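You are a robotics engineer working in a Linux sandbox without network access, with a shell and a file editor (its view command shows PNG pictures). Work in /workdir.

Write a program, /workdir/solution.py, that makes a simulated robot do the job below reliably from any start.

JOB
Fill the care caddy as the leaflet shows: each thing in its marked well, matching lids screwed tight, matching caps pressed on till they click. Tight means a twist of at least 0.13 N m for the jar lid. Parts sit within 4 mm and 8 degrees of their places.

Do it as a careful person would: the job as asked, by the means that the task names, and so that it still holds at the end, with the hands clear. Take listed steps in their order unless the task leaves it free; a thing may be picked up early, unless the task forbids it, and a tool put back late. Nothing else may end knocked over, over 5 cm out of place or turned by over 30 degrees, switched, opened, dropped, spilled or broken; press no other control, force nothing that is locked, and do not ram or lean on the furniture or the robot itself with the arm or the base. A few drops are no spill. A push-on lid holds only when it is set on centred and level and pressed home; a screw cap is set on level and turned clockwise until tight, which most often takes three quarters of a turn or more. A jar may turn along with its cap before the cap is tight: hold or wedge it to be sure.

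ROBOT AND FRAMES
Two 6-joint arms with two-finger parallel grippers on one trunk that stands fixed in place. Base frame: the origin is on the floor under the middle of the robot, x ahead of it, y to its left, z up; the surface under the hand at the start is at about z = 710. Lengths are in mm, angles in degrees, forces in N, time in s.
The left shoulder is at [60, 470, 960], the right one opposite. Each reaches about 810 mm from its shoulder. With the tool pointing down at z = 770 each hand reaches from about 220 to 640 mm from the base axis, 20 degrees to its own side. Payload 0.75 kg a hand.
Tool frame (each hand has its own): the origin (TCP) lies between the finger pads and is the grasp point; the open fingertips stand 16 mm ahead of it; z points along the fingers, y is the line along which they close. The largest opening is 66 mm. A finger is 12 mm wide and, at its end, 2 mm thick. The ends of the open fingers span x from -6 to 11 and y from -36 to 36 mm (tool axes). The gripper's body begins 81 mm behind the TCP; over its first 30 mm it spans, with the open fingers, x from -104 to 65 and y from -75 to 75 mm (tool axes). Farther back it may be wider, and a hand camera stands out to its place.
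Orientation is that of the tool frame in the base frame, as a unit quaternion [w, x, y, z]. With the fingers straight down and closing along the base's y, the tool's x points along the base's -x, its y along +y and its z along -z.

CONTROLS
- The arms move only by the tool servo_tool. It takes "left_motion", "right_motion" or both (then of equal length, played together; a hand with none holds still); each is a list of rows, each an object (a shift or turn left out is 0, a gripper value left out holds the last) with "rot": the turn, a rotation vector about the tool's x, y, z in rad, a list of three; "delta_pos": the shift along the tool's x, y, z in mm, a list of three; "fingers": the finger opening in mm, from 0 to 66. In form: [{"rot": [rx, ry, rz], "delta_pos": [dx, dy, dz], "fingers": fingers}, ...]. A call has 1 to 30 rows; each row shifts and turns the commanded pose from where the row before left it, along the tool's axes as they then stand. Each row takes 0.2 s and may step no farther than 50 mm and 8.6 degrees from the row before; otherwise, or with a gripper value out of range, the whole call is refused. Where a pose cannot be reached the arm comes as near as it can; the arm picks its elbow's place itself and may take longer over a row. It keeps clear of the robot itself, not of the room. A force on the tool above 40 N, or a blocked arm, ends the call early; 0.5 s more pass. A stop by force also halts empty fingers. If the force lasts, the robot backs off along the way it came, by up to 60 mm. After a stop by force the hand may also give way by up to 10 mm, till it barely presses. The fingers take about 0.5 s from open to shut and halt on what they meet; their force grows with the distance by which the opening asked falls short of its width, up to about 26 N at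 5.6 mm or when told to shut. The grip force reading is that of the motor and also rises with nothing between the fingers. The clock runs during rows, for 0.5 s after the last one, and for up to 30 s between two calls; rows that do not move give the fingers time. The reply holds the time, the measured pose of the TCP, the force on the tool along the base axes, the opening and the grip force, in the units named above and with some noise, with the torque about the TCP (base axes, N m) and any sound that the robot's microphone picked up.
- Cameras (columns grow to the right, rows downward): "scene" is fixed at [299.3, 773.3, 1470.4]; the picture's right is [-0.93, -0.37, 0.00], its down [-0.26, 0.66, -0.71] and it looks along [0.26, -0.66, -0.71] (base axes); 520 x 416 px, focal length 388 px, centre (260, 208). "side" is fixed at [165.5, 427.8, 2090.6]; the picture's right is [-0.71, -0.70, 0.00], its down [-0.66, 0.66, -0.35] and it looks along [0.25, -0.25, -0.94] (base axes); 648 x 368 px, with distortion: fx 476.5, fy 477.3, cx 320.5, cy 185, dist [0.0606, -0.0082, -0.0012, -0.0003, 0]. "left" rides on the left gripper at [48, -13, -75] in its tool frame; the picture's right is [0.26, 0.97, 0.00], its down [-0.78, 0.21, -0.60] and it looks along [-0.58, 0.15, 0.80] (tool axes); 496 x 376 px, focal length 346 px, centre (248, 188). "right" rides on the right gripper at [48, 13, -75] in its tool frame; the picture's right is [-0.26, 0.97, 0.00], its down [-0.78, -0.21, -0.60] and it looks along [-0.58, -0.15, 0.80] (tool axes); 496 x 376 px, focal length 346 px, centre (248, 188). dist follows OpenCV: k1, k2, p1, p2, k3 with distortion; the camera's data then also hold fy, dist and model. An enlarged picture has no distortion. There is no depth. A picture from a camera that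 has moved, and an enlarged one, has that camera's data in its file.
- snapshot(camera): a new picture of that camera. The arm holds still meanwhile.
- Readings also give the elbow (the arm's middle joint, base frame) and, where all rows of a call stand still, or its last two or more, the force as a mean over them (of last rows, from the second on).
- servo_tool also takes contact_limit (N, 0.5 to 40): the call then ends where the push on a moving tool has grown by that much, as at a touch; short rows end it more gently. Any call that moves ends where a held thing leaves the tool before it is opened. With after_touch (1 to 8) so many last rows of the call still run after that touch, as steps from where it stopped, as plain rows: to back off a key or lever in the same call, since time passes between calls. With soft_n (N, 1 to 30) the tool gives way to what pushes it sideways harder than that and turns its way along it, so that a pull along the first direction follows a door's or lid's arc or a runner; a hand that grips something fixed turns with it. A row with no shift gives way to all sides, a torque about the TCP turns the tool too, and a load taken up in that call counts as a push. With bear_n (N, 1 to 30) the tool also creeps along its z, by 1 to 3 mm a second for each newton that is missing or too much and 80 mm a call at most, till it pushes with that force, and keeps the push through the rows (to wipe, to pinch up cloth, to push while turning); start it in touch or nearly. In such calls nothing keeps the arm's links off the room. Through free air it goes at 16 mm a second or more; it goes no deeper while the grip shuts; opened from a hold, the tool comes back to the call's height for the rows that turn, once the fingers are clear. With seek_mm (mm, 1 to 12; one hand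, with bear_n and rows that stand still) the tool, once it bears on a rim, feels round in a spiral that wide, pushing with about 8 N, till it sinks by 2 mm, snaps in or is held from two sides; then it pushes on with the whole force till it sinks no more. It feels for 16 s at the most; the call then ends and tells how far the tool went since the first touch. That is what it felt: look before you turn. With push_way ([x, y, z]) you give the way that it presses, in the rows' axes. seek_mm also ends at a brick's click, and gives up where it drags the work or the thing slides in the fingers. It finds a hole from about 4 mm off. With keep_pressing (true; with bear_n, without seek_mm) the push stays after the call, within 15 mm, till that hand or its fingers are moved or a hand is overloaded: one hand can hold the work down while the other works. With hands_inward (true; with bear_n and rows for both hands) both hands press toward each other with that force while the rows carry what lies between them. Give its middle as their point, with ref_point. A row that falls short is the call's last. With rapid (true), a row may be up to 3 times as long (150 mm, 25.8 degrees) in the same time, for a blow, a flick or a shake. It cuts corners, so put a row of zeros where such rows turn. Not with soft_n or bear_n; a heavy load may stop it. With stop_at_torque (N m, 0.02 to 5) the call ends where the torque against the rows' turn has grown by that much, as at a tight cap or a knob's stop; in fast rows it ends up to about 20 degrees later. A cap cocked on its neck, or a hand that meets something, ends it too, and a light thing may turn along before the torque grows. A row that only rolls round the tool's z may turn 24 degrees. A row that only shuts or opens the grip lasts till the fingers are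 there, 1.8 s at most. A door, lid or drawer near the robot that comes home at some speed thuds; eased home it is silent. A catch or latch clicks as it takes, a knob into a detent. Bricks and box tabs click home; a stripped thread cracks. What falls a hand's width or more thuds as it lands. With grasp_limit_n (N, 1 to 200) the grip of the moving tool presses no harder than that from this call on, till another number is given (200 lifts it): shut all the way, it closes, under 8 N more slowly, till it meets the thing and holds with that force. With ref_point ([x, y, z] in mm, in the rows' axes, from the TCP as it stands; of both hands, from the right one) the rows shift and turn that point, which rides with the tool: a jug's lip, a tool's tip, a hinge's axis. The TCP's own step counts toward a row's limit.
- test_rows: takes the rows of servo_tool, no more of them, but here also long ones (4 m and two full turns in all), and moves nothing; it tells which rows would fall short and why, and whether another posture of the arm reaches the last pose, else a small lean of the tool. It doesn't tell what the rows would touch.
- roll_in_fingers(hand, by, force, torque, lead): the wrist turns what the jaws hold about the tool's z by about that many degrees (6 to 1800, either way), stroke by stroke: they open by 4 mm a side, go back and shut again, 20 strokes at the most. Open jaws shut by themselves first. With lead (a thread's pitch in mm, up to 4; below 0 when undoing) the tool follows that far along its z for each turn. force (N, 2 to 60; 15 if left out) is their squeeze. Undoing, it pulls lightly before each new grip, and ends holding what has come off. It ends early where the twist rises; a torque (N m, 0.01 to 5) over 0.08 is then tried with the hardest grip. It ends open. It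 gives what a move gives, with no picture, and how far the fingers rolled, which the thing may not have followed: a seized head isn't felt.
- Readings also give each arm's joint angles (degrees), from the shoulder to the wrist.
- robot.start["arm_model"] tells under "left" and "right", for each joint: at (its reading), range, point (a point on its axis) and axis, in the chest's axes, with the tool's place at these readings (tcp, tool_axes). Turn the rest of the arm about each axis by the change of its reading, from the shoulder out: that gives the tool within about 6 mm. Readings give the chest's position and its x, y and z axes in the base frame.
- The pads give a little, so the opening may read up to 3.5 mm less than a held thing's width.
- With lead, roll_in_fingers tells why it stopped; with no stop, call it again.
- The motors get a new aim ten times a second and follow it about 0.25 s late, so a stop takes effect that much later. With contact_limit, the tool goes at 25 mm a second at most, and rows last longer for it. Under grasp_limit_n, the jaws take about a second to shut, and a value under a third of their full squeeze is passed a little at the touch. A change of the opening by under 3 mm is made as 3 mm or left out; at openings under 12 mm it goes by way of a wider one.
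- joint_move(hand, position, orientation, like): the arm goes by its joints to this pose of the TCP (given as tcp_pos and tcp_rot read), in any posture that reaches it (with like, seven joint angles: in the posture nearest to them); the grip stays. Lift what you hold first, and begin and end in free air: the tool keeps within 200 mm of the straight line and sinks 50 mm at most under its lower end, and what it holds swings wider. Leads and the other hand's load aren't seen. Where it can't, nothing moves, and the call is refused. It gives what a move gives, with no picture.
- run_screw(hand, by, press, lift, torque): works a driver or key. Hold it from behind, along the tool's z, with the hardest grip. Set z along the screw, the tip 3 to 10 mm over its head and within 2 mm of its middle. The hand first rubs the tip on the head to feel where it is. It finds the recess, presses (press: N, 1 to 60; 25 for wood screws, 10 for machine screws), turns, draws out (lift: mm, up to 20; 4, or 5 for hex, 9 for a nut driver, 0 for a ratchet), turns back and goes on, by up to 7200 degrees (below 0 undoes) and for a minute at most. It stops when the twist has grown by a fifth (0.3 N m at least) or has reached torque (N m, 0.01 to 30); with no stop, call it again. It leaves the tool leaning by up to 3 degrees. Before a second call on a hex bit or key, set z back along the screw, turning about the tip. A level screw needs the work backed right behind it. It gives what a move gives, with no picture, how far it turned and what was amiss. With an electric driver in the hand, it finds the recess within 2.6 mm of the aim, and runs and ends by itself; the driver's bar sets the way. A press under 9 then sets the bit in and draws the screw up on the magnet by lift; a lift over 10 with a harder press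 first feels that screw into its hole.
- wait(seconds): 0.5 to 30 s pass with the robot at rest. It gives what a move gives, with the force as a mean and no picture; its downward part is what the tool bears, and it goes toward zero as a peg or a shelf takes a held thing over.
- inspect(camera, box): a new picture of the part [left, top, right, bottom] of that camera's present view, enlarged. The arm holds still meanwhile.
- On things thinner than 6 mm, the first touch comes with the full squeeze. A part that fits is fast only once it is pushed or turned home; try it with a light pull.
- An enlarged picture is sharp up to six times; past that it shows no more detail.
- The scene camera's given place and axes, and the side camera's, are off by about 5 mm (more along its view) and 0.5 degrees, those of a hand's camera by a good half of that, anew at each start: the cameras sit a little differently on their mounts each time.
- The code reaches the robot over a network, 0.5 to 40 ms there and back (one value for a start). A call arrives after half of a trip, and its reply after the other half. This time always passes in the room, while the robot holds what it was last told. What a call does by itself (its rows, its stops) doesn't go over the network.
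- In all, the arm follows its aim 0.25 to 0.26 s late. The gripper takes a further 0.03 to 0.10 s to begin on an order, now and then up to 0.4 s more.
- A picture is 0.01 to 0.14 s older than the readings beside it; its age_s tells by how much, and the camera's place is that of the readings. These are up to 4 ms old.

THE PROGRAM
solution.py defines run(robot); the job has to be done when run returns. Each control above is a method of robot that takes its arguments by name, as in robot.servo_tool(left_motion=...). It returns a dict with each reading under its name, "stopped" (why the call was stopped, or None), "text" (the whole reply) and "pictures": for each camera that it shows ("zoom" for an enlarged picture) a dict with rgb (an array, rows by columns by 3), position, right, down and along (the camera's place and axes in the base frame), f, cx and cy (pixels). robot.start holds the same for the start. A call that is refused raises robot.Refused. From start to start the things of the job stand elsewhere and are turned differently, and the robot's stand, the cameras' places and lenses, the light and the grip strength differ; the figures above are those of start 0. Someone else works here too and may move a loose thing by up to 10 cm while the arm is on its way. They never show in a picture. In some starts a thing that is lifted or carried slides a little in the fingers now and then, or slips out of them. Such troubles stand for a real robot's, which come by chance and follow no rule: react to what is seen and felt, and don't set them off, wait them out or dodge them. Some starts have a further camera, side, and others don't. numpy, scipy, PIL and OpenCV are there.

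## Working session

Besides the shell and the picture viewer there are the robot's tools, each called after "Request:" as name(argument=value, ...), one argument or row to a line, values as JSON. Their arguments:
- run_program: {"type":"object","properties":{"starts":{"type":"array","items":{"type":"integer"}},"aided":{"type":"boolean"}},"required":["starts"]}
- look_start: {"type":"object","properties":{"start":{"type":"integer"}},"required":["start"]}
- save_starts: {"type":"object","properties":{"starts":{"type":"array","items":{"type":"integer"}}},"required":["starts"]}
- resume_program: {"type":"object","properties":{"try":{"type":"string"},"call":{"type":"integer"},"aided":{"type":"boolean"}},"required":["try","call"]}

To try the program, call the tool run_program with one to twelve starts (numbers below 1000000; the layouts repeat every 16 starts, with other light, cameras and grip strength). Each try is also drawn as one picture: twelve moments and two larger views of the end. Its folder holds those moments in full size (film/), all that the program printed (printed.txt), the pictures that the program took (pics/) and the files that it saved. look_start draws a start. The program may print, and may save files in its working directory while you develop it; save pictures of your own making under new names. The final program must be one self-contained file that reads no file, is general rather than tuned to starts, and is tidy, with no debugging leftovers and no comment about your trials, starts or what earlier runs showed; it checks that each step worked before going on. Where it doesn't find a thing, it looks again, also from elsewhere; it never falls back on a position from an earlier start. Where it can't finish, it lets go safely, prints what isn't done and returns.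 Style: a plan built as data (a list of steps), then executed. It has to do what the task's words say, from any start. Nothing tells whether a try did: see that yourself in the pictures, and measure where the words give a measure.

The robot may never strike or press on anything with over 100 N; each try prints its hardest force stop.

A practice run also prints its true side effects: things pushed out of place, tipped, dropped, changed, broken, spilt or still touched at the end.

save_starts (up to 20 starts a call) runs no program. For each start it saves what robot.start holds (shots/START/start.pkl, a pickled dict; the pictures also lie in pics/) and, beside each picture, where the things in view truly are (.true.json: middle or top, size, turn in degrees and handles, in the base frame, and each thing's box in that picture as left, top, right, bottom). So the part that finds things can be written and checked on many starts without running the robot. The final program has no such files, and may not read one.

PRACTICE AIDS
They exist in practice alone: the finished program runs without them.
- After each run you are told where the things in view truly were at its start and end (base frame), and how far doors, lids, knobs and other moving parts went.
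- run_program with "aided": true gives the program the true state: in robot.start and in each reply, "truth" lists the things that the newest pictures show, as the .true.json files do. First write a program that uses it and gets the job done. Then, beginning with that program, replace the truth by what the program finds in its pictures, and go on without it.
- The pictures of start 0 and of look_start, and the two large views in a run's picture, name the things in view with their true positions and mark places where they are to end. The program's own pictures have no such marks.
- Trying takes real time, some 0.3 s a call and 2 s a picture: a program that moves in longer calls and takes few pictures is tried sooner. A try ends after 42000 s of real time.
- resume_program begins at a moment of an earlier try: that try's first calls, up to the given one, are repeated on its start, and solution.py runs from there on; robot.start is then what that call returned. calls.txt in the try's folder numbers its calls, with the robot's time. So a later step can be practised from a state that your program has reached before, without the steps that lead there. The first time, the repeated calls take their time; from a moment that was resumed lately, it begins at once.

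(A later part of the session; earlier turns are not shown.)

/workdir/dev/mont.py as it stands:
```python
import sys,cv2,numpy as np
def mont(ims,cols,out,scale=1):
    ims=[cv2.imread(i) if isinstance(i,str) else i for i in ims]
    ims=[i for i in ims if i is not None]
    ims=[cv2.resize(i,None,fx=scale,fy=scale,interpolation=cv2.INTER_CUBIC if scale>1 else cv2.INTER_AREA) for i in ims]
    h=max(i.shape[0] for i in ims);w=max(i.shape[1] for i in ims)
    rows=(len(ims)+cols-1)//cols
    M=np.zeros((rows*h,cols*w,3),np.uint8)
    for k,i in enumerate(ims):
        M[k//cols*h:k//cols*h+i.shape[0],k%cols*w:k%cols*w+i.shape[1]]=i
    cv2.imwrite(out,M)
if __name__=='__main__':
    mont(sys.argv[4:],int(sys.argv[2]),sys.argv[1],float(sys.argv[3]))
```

```bash
cd /workdir; d=runs/038_start245/d; python3 dev/mont.py v/a.png 3 1 $d/0402_found.jpg $d/0405_check.jpg $d/0414_grip.jpg $d/0432_found.jpg $d/0435_check.jpg $d/0446_found.jpg; cat src/5_world.py
```

```text
# ---------------------------------------------------------------- what stands where

COMPASS = np.array([rot_z(45 * k)[:2, 0] for k in range(8)]).T


class Thing:
    """A part of the kit; T is its pose, or None while that is not known."""

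    def __init__(self, name, part):
        self.name = name
        self.shape, self.colour, self.well, self.host = part
        self.T = None
        self.former = pose([450, 70, MAT])   # its last pose before it was lost
        self.placed = self.done = False   # at its goal; and also screwed, pressed or pushed home
        self.sought = True   # no search for it is due
        self.turned = 0   # how far a lid has been screwed on

    @property
    def middle(self):
        return apply(self.T, self.shape.middle)

    @property
    def tilt_doubt(self):
        """How well its tilt is known: one that rests flat has an axis upright, or lies on its round side."""
        rise = np.abs(self.T[2, :3])
        return 0.3 if rise.max() > 0.9995 or (self.shape.round and rise[2] < 0.03) else 2.0

    def lose(self):
        self.former = self.former if self.T is None else self.T
        self.T, self.placed, self.done, self.sought = None, False, False, False

    def paint(self, name):
        return self.colour if name in ("own", "inside") else name


class World:
    """The mat, the caddy and the parts, and how they are found in pictures."""

    def __init__(self, calibration):
        self.calibration = calibration
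        self.things = {name: Thing(name, part) for name, part in PARTS.items()}
        self.mat = None

    @property
    def caddy(self):
        return shifted(self.calibration.caddy, (MAT - CADDY_TOP) * UP)

    def solids(self, but=()):
        """Shape and pose of the caddy and of each part whose place is known."""
        known = [(t.shape, t.T) for t in self.things.values() if t.T is not None and t not in but]
        return known if CADDY in but else known + [(CADDY, self.caddy)]

    def furniture(self):
        return [(shape, self.mat @ T) for shape, T in FURNITURE] + [PLATFORM]

    def filled(self, things):
        """Shape and pose of the caddy and of these parts at their goals."""
        return [(CADDY, self.caddy), *((thing.shape, self.goal(thing)) for thing in things)]

    def loose(self):
        """The parts that are known to stand about."""
        return [thing for thing in self.things.values() if thing.T is not None and not thing.placed]

    def goal(self, thing):
        if thing.host:
            return self.goal(self.things[thing.host]) @ pose(SEAT[thing.shape] * UP)
        return self.calibration.caddy @ pose([*thing.well, -WELL_DEPTH])

    def track_caddy(self, view):
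        """Update the caddy's place from a view, allowing that it was nudged; what is in it moves along."""
        calibration, doubt = self.calibration, self.calibration.P.copy()
        for shift, turn in ((0, 0), (3, 0.8), (25, 6)):
            calibration.loosen(shift, turn)
            seen = calibration.update(view, lambda points: self.hidden(view, points, [CADDY]))
            if seen is not False:
                break
        if not seen:
            calibration.P = doubt
        log('   caddy', seen, shift, calibration.last, calibration.place)  #dbg
        for thing in self.things.values():
            if thing.placed:
                thing.T = self.goal(thing)
        return seen

    def level(self, points):
        """The height of the top that lies under each point."""
        on_mat = (np.abs(apply(inverse(self.mat), points)[..., :2]) < MAT_HALF).all(-1)
        on_caddy = (np.abs(apply(inverse(self.caddy), points)[..., :2]) < CADDY.half[:2]).all(-1)
        return np.where(on_caddy, CADDY_TOP, np.where(on_mat, MAT, TABLE))

    def hidden(self, view, points, but=(), margin=1.0):
        """Which points the eye cannot see for other things."""
        covered = np.zeros(len(points), bool)
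        way = unit(view.eye - points)
        for shape, T in self.solids(but):
            to = apply(T, shape.middle) - points
            along = np.maximum(np.sum(to * way, 1), 0)
            near = ~covered & (norm(to - along[:, None] * way) < norm(shape.half))
            if near.any():
                back = inverse(T)
                covered[near] = shape.hides(apply(back, points[near]), apply(back, view.eye),
                                            -0.3 if shape is CADDY else margin)
        return covered

    def find_mat(self, views):
        best = (0.0, None)
        for turn in np.arange(-2, 2.1, 0.5):
            T, half = pose([500, 50, MAT], rot_z(turn)), np.array([300, 640])
            seen = [view.from_above(view.clear * 255, T, 0.5, half) > 250 for view in views]
            blue = sum(s * (view.from_above(view.likeness("mat"), T, 0.5, half) - 110.0) for view, s in zip(views, seen))
            votes = np.float32(blue / np.maximum(sum(seen), 1))
            _, score, _, at = cv2.minMaxLoc(cv2.matchTemplate(votes, np.ones(np.int32(MAT_HALF[::-1]), np.float32), cv2.TM_CCORR))
            if score > best[0]:
                corner = np.array([2 * at[0] - 1 - half[0], half[1] - 2 * at[1] + 1])
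                best = (score, T @ pose([*corner + MAT_HALF * [1, -1], 0]))
        if best[1] is None:
            raise Trouble("the mat was not found")
        self.mat = best[1]

    # Fitting a part's shape to pictures

    def outline(self, thing, T, view):
        """The points of the part's outline that this view shows, with their pixels and normals there."""
        shape = thing.shape
        seen = shape.outline(apply(inverse(T), view.eye))
        points = apply(T, shape.edge_points[seen])
        shown = view.sees(points)
        shown[shown] = ~self.hidden(view, points[shown], [thing])
        seen = seen[shown]
        return (shape.edge_points[seen], shape.edge_lengths[seen],
                *view.across(points[shown], shape.edge_ways[seen] @ T[:3, :3].T))

    def scores(self, thing, T, views, shifts=np.zeros((1, 3))):
        """How well edges and colours bear out the part at pose T, for each shift of it."""
        shape, middle = thing.shape, apply(T, thing.shape.middle)
        edge, colour, length, area = np.zeros(len(shifts)), np.zeros(len(shifts)), 0.0, 0.0
        for view in views:
            moves = (view.project(middle + shifts) - view.project(middle))[:, None]
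            _, lengths, pixels, normals = self.outline(thing, T, view)
            doubled = np.c_[normals[:, 0] ** 2 - normals[:, 1] ** 2, 2 * normals[:, 0] * normals[:, 1]]
            outward = normals * np.sign(np.sum((pixels - view.project(middle)) * normals, 1))[:, None]
            sides = lengths[:, None] * np.maximum(outward @ COMPASS, 0) ** 4
            along = np.sum(sample(view.grain, pixels + moves)[..., :2] * doubled, 2) / 1000 @ sides / (sides.sum(0) + 0.1)
            worth = np.minimum(sides.sum(0), 10)
            edge += np.sqrt(np.maximum(along, 0)) @ worth
            length += worth.sum()
            eye = apply(inverse(T), view.eye)
            weight = np.sum(unit(eye - shape.skin) * shape.normals[shape.skin_faces], 1)
            skin = apply(T, shape.skin)
            shown = (weight > 0.2) & (shape.skin_paints != "any") & view.sees(skin)
            shown[shown] = ~shape.hides(shape.skin[shown], eye) & ~self.hidden(view, skin[shown], [thing])
            weight *= np.where(shape.skin_paints == "own", 1, 0.4)
            for paint in set(shape.skin_paints[shown]):
                these = shown & (shape.skin_paints == paint)
                likeness = view.likeness(thing.paint(paint))
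                colour += sample(likeness, view.project(skin[these]) + moves) @ weight[these] / 255
            area += weight[shown].sum()
        return (edge / (length + 3)) ** 2, colour / (area + 5)

    def fit(self, thing, T, views, prior, reaches=(4, 2.5, 1.5)):
        """Pull the part's outline onto the edges in the views; prior tells how firmly T holds."""
        start = T
        for reach in reaches:
            marks = []
            for view in views:
                points, lengths, pixels, normals = self.outline(thing, T, view)
                if len(points) > 3:
                    scale = view.f / norm(apply(T, thing.shape.middle) - view.eye)
                    offsets, strength = edge_offsets(view, pixels, normals, max(reach * scale, 2))
                    trust = lengths / 12 * strength / (strength + 0.02) / (0.1 + (0.6 / scale) ** 2)
                    marks.append((view, points, normals, pixels + offsets[:, None] * normals, scale, trust))
            for _ in range(3):
                H, pull = prior.copy(), -prior @ step_between(start, T)
                for view, points, normals, found, scale, trust in marks:
                    miss = np.sum((found - view.project(apply(T, points))) * normals, 1) / scale
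                    weight = trust / (1 + (2.5 * miss / reach) ** 2) ** 2
                    J = view.slopes(T, points, normals) / scale
                    H += J.T @ (J * weight[:, None])
                    pull += J.T @ (weight * miss)
                T = nudged(T, np.linalg.solve(H, pull))
        return T

    def fit_resting(self, thing, T, views, shift, turn):
        """Fit a part within these shifts and turns from T, and turn it end for end if its looks say so."""
        shape = thing.shape
        T = self.fit(thing, T, views, firmness(T, shift, turn, pivot=shape.middle))
        if self.is_reversed(thing, T, views):
            T = T @ pose(shape.height * UP, rot_x(180))
            T = self.fit(thing, T, views, firmness(T, shift, turn, pivot=shape.middle))
        return T

    def is_reversed(self, thing, T, views):
        """Whether the part at pose T shows its bristles, its lettering or its hollow at the wrong end."""
        if thing.shape in ROUGH:
            rough, plain = (self.roughness(thing, T, views, *zone) for zone in ROUGH[thing.shape])
            return rough < plain - 0.1
        if thing.shape.hollow and abs(T[2, 2]) > 0.5:
            shades = self.rim_shades(thing, T, views)
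            if len(shades) > 15:
                return (np.median(shades) > 0.17) == (T[2, 2] > 0)
        before = thing.former if thing.T is None else thing.T
        return thing.shape.hollow and T[:3, 2] @ before[:3, 2] < -0.5   # one that rolls keeps its axis

    def roughness(self, thing, T, views, height, half):
        """How rough the part's skin looks, from 0 to 1, in a box of these half sizes at that height."""
        shape, total, area = thing.shape, 1.0, 2.0
        normals, skin = shape.normals[shape.skin_faces], apply(T, shape.skin)
        zone = (np.abs(shape.skin - height * UP) < half).all(1)
        for view in views:
            weight = np.sum(unit(apply(inverse(T), view.eye) - shape.skin) * normals, 1)
            shown = zone & (weight > 0.25) & view.sees(skin)
            shown[shown] = ~self.hidden(view, skin[shown], [thing])
            total += sample(view.grain, view.project(skin[shown]))[:, 2] / 1000 @ weight[shown]
            area += weight[shown].sum()
        return total / area

    def rim_shades(self, thing, T, views):
        """All round the upper end of a lid or cap: how much darker it is inside than where a rim would be."""
        top, shades = T[2, 2] > 0, []
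        circle = loop_points(0, 0, 1, 1, None, 0.17)[0]
        rings = apply(T, np.array([circle * (thing.shape.hollow + out) for out in (1.5, -2)]) + top * thing.shape.height * UP)
        for view in views:
            facing = unit(view.eye - rings[0]) @ T[:3, 2] * (1 if top else -1)
            shown = view.sees(rings).all(0) & ~self.hidden(view, rings[0], [thing]) & (facing > 0.4)
            rim, inside = log_colour(sample(view.rgb, view.project(rings)))[:, shown, 2]
            shades.extend(rim - inside)
        return shades

    def resting(self, shape, R, place):
        """The poses in which a part may rest with its middle over the place: flat, or tipped over the mat's edge."""
        place = np.r_[place[:2], MAT]
        flat, here = shape.lying(R, place, max(self.level(place), MAT)), apply(inverse(self.mat), place)
        beyond = np.abs(here[:2]) - MAT_HALF
        k = np.argmax(beyond)
        if beyond[k] < -4 or self.level(place) == CADDY_TOP:
            return [flat]
        out, corners = self.mat[:3, k] * np.sign(here[k]), apply(flat, shape.corners)
        foot = (corners[corners[:, 2] < MAT + 2] - place) @ out + beyond[k]
        poses = [flat] if beyond[k] < 4 else []
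        if foot.min() < 3 and foot.max() > 10:
            tip, rise = 0.0, apply(flat, shape.middle)[2] - MAT
            for _ in range(4):
                tip = math.atan2(MAT - TABLE, max(foot.max() * math.cos(tip) - rise * math.sin(tip), 0.8 * np.ptp(foot) / 2))
            poses.append(shape.lying(rot(np.cross(UP, out) * tip) @ R, place, TABLE))
        if foot.min() > -3 or not poses:
            poses.append(shape.lying(R, place, TABLE))
        return poses

    def settle(self, thing, R, place, views):
        """The best score and pose of a part that rests near the place with about these axes."""
        best = (0.0, None)
        for T in self.resting(thing.shape, R, place):
            tipped = angle_between(T[2, :3], R[2]) > 1
            T = self.fit_resting(thing, T, views, [8, 8, 0.7], [2 if tipped else 0.2] * 2 + [12])
            score = self.score(thing, T, views)
            if score > best[0]:
                best = (score, T)
        return best

    def seeds(self, thing, paint, views, height, around, radius, levels):
        """Free places over tops of these levels where the paint stands out at that height in most views, and how much."""
        T, half = pose([*around[:2], height]), np.broadcast_to(radius, 2)
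        rows, columns = np.indices(half[::-1])
        places = apply(T, np.stack([2 * columns - half[0], half[1] - 2 * rows, 0 * rows], -1))
        votes, voters = 0.0, 0.2
        for view in views:
            steep = 1 / (1 + ((places[0, :, 0] - view.eye[0]) ** 2 + (places[:, :1, 1] - view.eye[1]) ** 2)
                         / (view.eye[2] - height) ** 2) ** 2
            weight = np.float32(steep) * (view.from_above(view.clear * 255, T, 0.5, half) > 250)
            votes = votes + weight * view.from_above(cv2.multiply(view.likeness(paint), view.standout, scale=1 / 255), T, 0.5, half)
            voters = voters + weight
        free = self.in_reach(places) & np.isin(self.level(places), levels)
        for shape, S in self.solids([thing, CADDY]) + self.furniture()[1:]:
            middle = apply(S, shape.middle)
            near = norm((places - middle)[..., :2]) < norm(shape.half)
            free[near] &= shape.distance(apply(inverse(S), places[near] + UP * (middle[2] - height))) > 2
        votes = cv2.GaussianBlur(np.float32(votes / voters * free), (0, 0), 0.3 * thing.shape.half[:2].mean())
        peaks = free & (votes == cv2.dilate(votes, np.ones((13, 13)))) & (votes > max(10, 0.3 * votes.max()))
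        return best_first(zip(votes[peaks], places[peaks]))[:14 if paint in ("black", "dull") else 4]

    def in_reach(self, places):
        x, y, _ = np.moveaxis(apply(inverse(self.mat), places), -1, 0)
        return (x < MAT_HALF[0] + 45) & (np.abs(y) < MAT_HALF[1] + 150) & (places[..., 0] > 180)

    def guesses(self, thing, poses, views, shifts, rate=lambda edge, colour: (edge + 0.05) * colour):
        """The score of each pose at its best shift, and that shifted pose; the best come first."""
        scores = [rate(*self.scores(thing, T, views, shifts)) for T in poses]
        return best_first((score.max(), shifted(T, shifts[score.argmax()])) for score, T in zip(scores, poses))

    def search(self, thing, views, around, radius, way, on_caddy=False):
        """The best score and pose of the part within the radius, lying in this way."""
        shape, (rest, period), guesses = thing.shape, way, []
        turns = [rot_z(yaw) @ rest for yaw in range(0, max(period, 1), 15)]
        shifts = lattice(max(15, 0.9 * shape.half[0]), 1.2 + shape.half[0] / 30, [0])
        for paint, patch in shape.patches.items():
            height = apply(shape.lying(rest, (0, 0), CADDY_TOP if on_caddy else MAT - 2), patch)[2]
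            levels = [CADDY_TOP] if on_caddy else [TABLE, MAT]
            for _, seed in self.seeds(thing, thing.paint(paint), views, height, around, radius, levels):
                poses = [shape.lying(R, seed + R @ (shape.middle - patch), self.level(seed)) for R in turns]
                guesses += self.guesses(thing, poses, self.best_views(views, seed, 3), shifts)[:3]
        middles = [(T[:3, :3], apply(T, shape.middle)) for _, T in best_first(guesses)[:5]]
        return best_first([(0.0, None), *(self.settle(thing, R, at, self.best_views(views, at, 6)) for R, at in middles)])[0]

    def search_leaning(self, thing, views, around, radius):
        """The best score and pose of a part that may lean on something or stick in a well."""
        shape, patch, guesses, fits = thing.shape, thing.shape.patches["own"], [], [(0.0, None)]
        turns = [rot_z(way) @ rot_x(tilt) @ rot_z(spin) for tilt in range(0, 181, 20)
                 for way in np.linspace(0, 360, 1 + int(17.5 * math.sin(math.radians(tilt))), endpoint=False)
                 for spin in np.arange(0, max(shape.period, 1), 22.5)]
        seeds = best_first(seed for height in range(726, 800, 12) for seed in self.seeds(
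            thing, thing.colour, views, height, around, radius, [TABLE, MAT, CADDY_TOP]))
        for _ in range(3):
            if seeds:
                seed = seeds[0][1]
                poses = [pose(seed - R @ patch, R) for R in turns]
                guesses += self.guesses(thing, poses, self.best_views(views, seed, 3), lattice(18, 3.6, range(-18, 19, 6)))[:6]
                seeds = [(votes, place) for votes, place in seeds if norm(place - seed) > 30]
        for _, T in best_first(guesses)[:10]:
            near = self.best_views(views, apply(T, shape.middle), 6)
            T = self.fit(thing, T, near, firmness(T, [8] * 3, [12] * 3, pivot=shape.middle), (6, 4, 2.5))
            T = self.fit_resting(thing, T, near, [8] * 3, [12] * 3)
            if apply(T, shape.corners)[:, 2].min() > TABLE - 3:
                fits.append((self.score(thing, T, near) * (1 if self.is_borne(thing, T) else 0.5), T))
        return best_first(fits)[0]

    def is_borne(self, thing, T):
        """Whether the part touches something on all sides of its middle, so that it can stay at pose T."""
        points = apply(T, np.r_[thing.shape.corners, thing.shape.skin])
        gaps = [shape.distance(apply(inverse(S), points)) for shape, S in self.solids([thing]) + self.furniture()]
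        feet = points[np.min([points[:, 2] - TABLE, *gaps], 0) < 4] - apply(T, thing.shape.middle)
        return (feet[:, :2] @ COMPASS > -10).any(0).all()

    def refit(self, thing, view):
        """The pose of a resting part in a close view, which may show it some way off."""
        T, shape = thing.T, thing.shape
        T = self.fit_resting(thing, T, [view], [4, 4, 1], [thing.tilt_doubt] * 2 + [5])
        way = max(shape.rests(), key=lambda way: way[0][2] @ T[2, :3] if not shape.round else -abs(way[0][2, 2] - T[2, 2]))
        score, other = self.search(thing, [view], thing.middle, 50, way, self.level(thing.middle) == CADDY_TOP)
        return other if score > 1.15 * self.score(thing, T, [view]) + 0.02 else T

    def fit_held(self, thing, T, view, shift, swing):
        """The pose of a held part, within that shift and that swing about the pads from T."""
        prior = firmness(T, [shift, 1, shift], [1.5, swing, 1.5], view.tool[:3, :3], apply(inverse(T) @ view.tool, PAD))
        return self.fit(thing, T, [view], prior, (3, 2, 1.2, 0.8))

    def search_held(self, thing, T, view):
        """The pose of a held part, which may have slid or swung far between the pads."""
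        axes, pad = view.tool[:3, :3], apply(view.tool, PAD)
        shifts = np.array([(x, 0, z) for x in np.arange(-6, 6.1, 1.5) for z in (-1.5, 0, 1.5)]) @ axes.T
        down = unit(axes[2, 1] * axes[:, 1] - UP)
        poses = [shifted(pose(pad, rot(axes[:, 1] * math.radians(swing))) @ pose(-pad) @ T, slid * down)
                 for swing in range(-36, 37, 6) for slid in np.arange(-4.5, 0.8 * norm(thing.shape.half), 4.5)]
        guesses = self.guesses(thing, poses, [view], shifts, likely)
        fits = [self.fit_held(thing, T, view, 2, 2), *(self.fit_held(thing, S, view, 3, 4) for _, S in guesses[:3])]
        worth = np.array([self.shows(thing, S, [view]) for S in fits])
        worth[0] = 1.1 * worth[0] + 0.07   # most likely it has not moved
        log('   held', worth)  #dbg
        return fits[worth.argmax()]

    def score(self, thing, T, views):
        """How well the views bear out the part at pose T; it cannot lie inside another part."""
        edge, colour = self.scores(thing, T, views)
        skin = apply(T, thing.shape.skin)
        inside = np.any([shape.distance(apply(inverse(S), skin)) < -2 for shape, S in self.solids([thing, CADDY])], 0)
        return edge[0] * colour[0] * max(1 - 3 * inside.mean(), 0)

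    def shows(self, thing, T, views):
        """How well close views bear out the part at pose T."""
        edge, colour = self.scores(thing, T, views)
        self.last = (edge[0], colour[0])  #dbg
        return likely(edge[0], colour[0])

    def shows_in_place(self, thing, views):
        """How well the views bear out the part at its goal; a lid may still stand higher."""
        rise = THREAD_RISE / 2 * (thing.shape is LID)
        goal = shifted(self.goal(thing), rise * UP)
        T = self.fit(thing, goal, views, firmness(goal, [2, 2, 1.5 + rise], [2, 2, 2]))
        score = self.shows(thing, T, views)
        log('in place', thing.name, self.shows(thing, T, views), self.last, (T - self.goal(thing))[:3, 3], angle_between(T[:3, 2], UP))  #dbg
        draw(self, thing, T, views[0], 'place')  #dbg
        if thing.shape is LID:
            score = 2 * (score - self.shows_open_jar(thing, views))
        return score * alike(T, goal, 4.5 + rise, 6)

    def shows_open_jar(self, lid, views):
        """How well the views bear out the lid's jar without it."""
        jar, T, lid.T = self.things[lid.host], lid.T, None
        score = self.shows(jar, self.goal(jar), views)
        log('   open jar', score)  #dbg
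        lid.T = T
        return score

    @staticmethod
    def best_views(views, point, count):
        """The views that show most of the space around the point, the nearer the better."""
        cloud = point + 20 * np.r_[np.eye(3), -np.eye(3)]
        worth = [view.sees(cloud).mean() ** 3 * unit(view.eye - point)[2] / norm(view.eye - point) for view in views]
        return [views[k] for k in np.argsort(worth)[::-1][:count] if worth[k] > 0.25 * max(worth)]


def best_first(scored):
    return sorted(scored, key=lambda pair: -pair[0])


def lattice(radius, step, heights):
    """Evenly spaced shifts within a radius, at these heights."""
    steps = step * np.arange(-(radius // step), radius // step + 1)
    return np.array([(x, y, z) for x, y, z in product(steps, steps, heights) if math.hypot(x, y) <= radius])


def likely(edge, colour):
    """The score in a close view, where glare, shade and exposure may change a colour beyond recognition."""
    return edge * (0.35 + 0.65 * colour)


def firmness(T, shift, turn, axes=np.eye(3), pivot=np.zeros(3)):
    """Weights that hold pose T within these shifts (mm) of its pivot and turns (degrees) about the axes."""
    own = np.kron(np.eye(2), axes.T @ T[:3, :3])
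    own[:3, 3:] = own[:3, :3] @ np.cross(np.eye(3), pivot).T
    return own.T @ np.diag(1 / np.r_[shift, np.radians(turn)] ** 2) @ own
```

View /workdir/v/a.png

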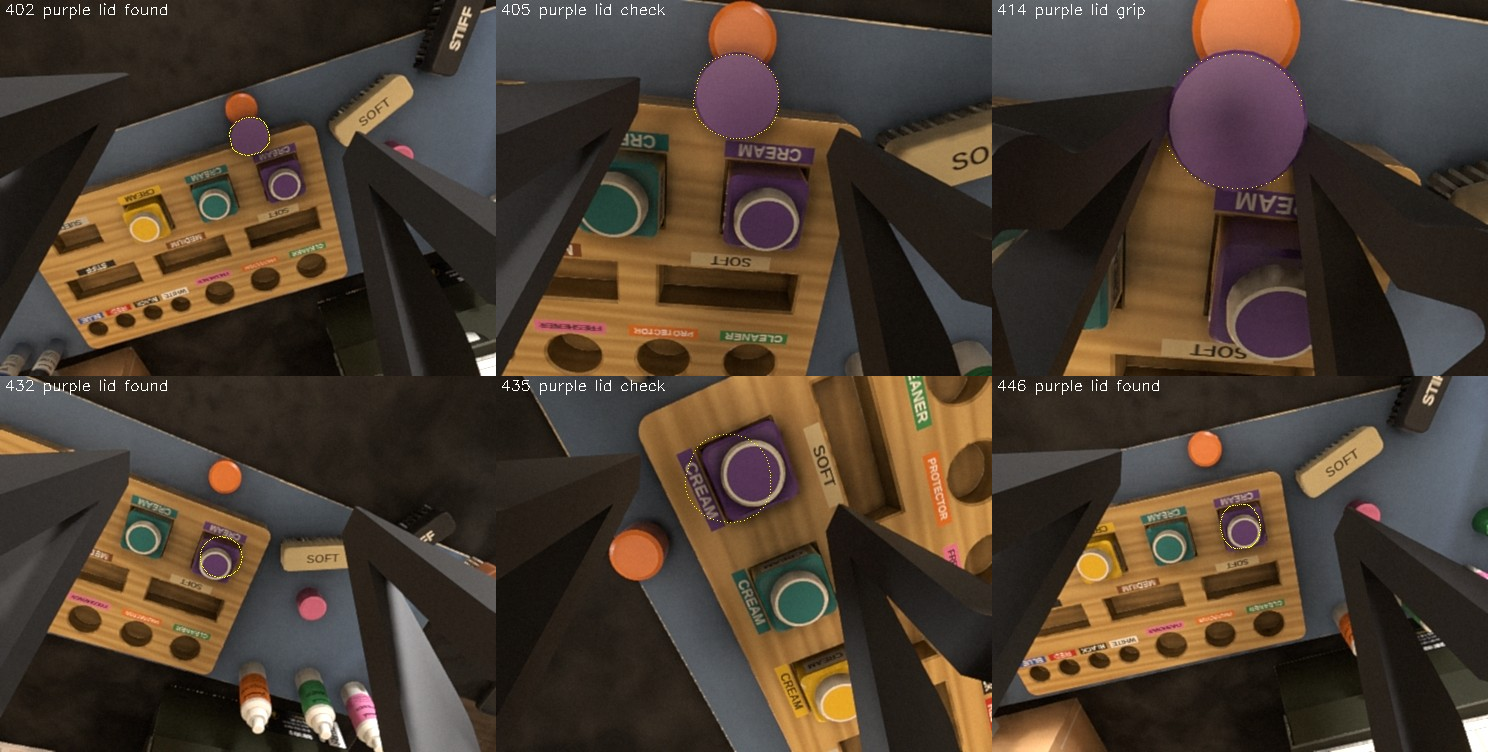

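```bash
cd /workdir; grep -h -A1 "leaning" runs/03[6-8]*/log.txt | grep -v "^--" | cut -c1-120 | paste - - | sed 's/\t/ | /' | head -70; cat dev/t64.py; cat dev/ed.py
```

```text
[868 1269] leaning 0.35 0.58 | [868 1269] find soft brush 0.48 [ 266.1  -189.09  751.13] [0.99 0.   0.12]
[717 1047] leaning 0.42 0.26 | [717 1047] find stiff brush 0.42 [318.89 284.08 729.92] [-0. -0.  1.]
[778 1141] leaning 0.47 0.39 | [778 1141] find stiff brush 0.47 [388.37 480.36 729.26] [0. 1. 0.]
[769 1262] leaning 0.22 0.15 | [769 1262] find yellow lid 0.22 None None
[852 1363] leaning 0.34 0.51 | [852 1363] find yellow lid 0.41 [462.57  25.31 741.73] [-0.09  0.54  0.84]
[771 1130] leaning 0.24 0.33 | [771 1130] find stiff brush 0.26 [ 269.36 -173.2   748.85] [ 0.98 -0.01  0.2 ]
[787 1115] leaning 0.43 0.47 | [787 1115] find stiff brush 0.43 [311.01 -33.57 723.68] [0. 1. 0.]
[163 258] leaning 0.57 0.59 | [163 258] find purple jar 0.57 [ 523.33 -259.93  738.45] [ 0. -0.  1.]
[288 422] leaning 0.47 0.47 | [288 422] find yellow jar 0.47 [ 205.64 -184.72  732.8 ] [ 0. -0.  1.]
[181 296] leaning 0.44 0.63 | [181 296] find purple jar 0.52 [ 426.63 -234.37  751.82] [ 0. -0.  1.]
[211 355] leaning 0.4 0.5 | [211 355] find purple jar 0.4 [ 338.86 -197.5   730.08] [ 0.  1. -0.]
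[338 563] leaning 0.49 0.53 | [338 563] find teal jar 0.49 [ 609.13 -157.27  736.2 ] [-0.  1.  0.]
[906 1440] leaning 0.31 0.55 | [906 1440] find soft brush 0.45 [ 266.48 -186.94  750.97] [0.99 0.   0.13]
[733 1070] leaning 0.41 0.42 | [733 1070] find stiff brush 0.41 [351.04 -61.55 729.96] [-0. -0.  1.]
[165 253] leaning 0.54 0.59 | [165 253] find purple jar 0.54 [ 410.23 -227.49  736.07] [0. 1. 0.]
[227 369] leaning 0.6 0.7 | [227 369] find purple jar 0.6 [333.52 -77.34 732.54] [ 0.  0. -1.]
[318 526] leaning 0.44 0.48 | [318 526] find teal jar 0.44 [374.89 -94.54 736.1 ] [-0.  1. -0.]
[1161 1670] leaning 0.42 0.47 | [1161 1670] find freshener bottle 0.42 [501.48 537.62 727.42] [ 0.  1. -0.]
[727 1045] leaning 0.56 0.44 | [727 1045] find medium brush 0.56 [243.81 166.31 723.05] [0. 1. 0.]
[784 1154] leaning 0.24 0.11 | [784 1154] find medium brush 0.24 [212.67 327.7  723.43] [0. 1. 0.]
[811 1222] leaning 0.52 0.6 | [811 1222] find medium brush 0.52 [341.54 338.19 725.75] [0.06 0.99 0.08]
[402 544] leaning 0.22 0.68 | [402 544] find purple lid 0.56 [414.94 252.58 751.37] [0.05 0.48 0.87]
[432 591] leaning 0.22 0.45 | [432 591] find purple lid 0.36 [455.04 273.32 776.42] [-0.15  0.37  0.92]
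[446 618] leaning 0.22 0.42 | [446 618] find purple lid 0.34 [456.62 270.   786.78] [0.15 0.72 0.67]
[462 661] leaning 0.22 0.41 | [462 661] find purple lid 0.32 [456.89 269.32 779.6 ] [0.04 0.68 0.73]
[478 688] leaning 0.22 0.39 | [478 688] find purple lid 0.31 [457.6  268.86 775.08] [0.01 0.68 0.74]
[494 714] leaning 0.22 0.4 | [494 714] find purple lid 0.32 [457.1  269.63 785.35] [-0.07  0.72  0.69]
[1288 1754] leaning 0.22 0.42 | [1288 1754] find purple lid 0.33 [458.22 269.48 785.02] [0.22 0.69 0.69]
[1304 1799] leaning 0.22 0.39 | [1304 1799] find purple lid 0.31 [457.74 269.16 781.7 ] [0.04 0.66 0.75]
[1320 1827] leaning 0.22 0.4 | [1320 1827] find purple lid 0.32 [458.31 272.77 777.95] [-0.04  0.59  0.81]
[1336 1854] leaning 0.22 0.4 | [1336 1854] find purple lid 0.32 [458.37 272.03 784.78] [0.   0.75 0.67]
[1353 1904] leaning 0.22 0.38 | [1353 1904] find purple lid 0.3 [457.67 269.12 787.1 ] [-0.01  0.73  0.68]
[1367 1946] leaning 0.22 0.4 | [1367 1946] find purple lid 0.32 [458.72 268.85 777.13] [0.03 0.66 0.75]
[305 428] leaning 0.53 0.56 | [305 428] find purple lid 0.53 [376.97 -69.26 735.04] [-0.  1. -0.]
[830 1246] leaning 0.47 0.49 | [830 1246] find stiff brush 0.47 [300.79 185.17 723.62] [ 0. -1. -0.]
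[861 1321] leaning 0.43 0.48 | [861 1321] find stiff brush 0.43 [299.72 152.25 723.76] [0. 1. 0.]
[903 1410] leaning 0.3 0.35 | [903 1410] find stiff brush 0.3 [ 282.56 -177.08  751.11] [-1.  0.  0.]
[529 751] leaning 0.55 0.8 | [529 751] find teal lid 0.66 [526.63  43.03 732.73] [0.03 0.94 0.34]
[540 783] leaning 0.55 0.78 | [540 783] find teal lid 0.65 [524.72  44.93 737.25] [-0.   -0.92  0.38]
[551 817] leaning 0.56 0.69 | [551 817] find teal lid 0.57 [520.83  45.82 743.48] [0.01 0.33 0.94]
[562 837] leaning 0.58 0.74 | [562 837] find teal lid 0.62 [521.71  43.29 740.53] [-0.08  0.7   0.71]
[573 858] leaning 0.56 0.67 | [573 858] find teal lid 0.56 [519.29  46.69 751.09] [ 0.  0. -1.]
[766 1090] leaning 0.42 0.43 | [766 1090] find stiff brush 0.42 [455.68 -67.75 763.48] [ 0. -0.  1.]
[796 1152] leaning 0.36 0.38 | [796 1152] find stiff brush 0.36 [474.58 -60.37 763.48] [-0. -0.  1.]
import sys; sys.path.insert(0,'/workdir/dev')
from off import *
ims=[]
for run,pkl in [a.split(':') for a in sys.argv[1:]]:
    w,t,views,d=views_at('/workdir/runs/'+run,pkl,3);t.former=t.T;t.T=None;place=apply(d['T'],t.shape.middle)
    for on in (False,True):
        for way in t.shape.rests():
            sc,T=w.search(t,views,place,140,way,on)
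            if sc>0.15: print(on,round(sc,2),apply(T,t.shape.middle),T[2,:3])
    t0=time.time();sc,T=w.search_leaning(t,views,place,140);print('lean',round(sc,2),apply(T,t.shape.middle),T[:3,2],time.time()-t0)
    ims+=[overlay(w,t,T,v) for v in views]
mont(ims,3,'/workdir/v/a.png')
def sub(p,a,b,n=1):
    s=open(p).read();assert s.count(a)>=1,(p,a);open(p,'w').write(s.replace(a,b) if n==0 else s.replace(a,b,n))
def between(p,a,b,new):
    s=open(p).read();i=s.index(a);j=s.index(b,i) if b else len(s);open(p,'w').write(s[:i]+new+s[j:])
G,S,A,V,W,P,L,J=[f'/workdir/src/{n}.py' for n in '1_geometry 2_shapes 3_arm 4_views 5_world 6_plan 7_looking 8_job'.split()]
```

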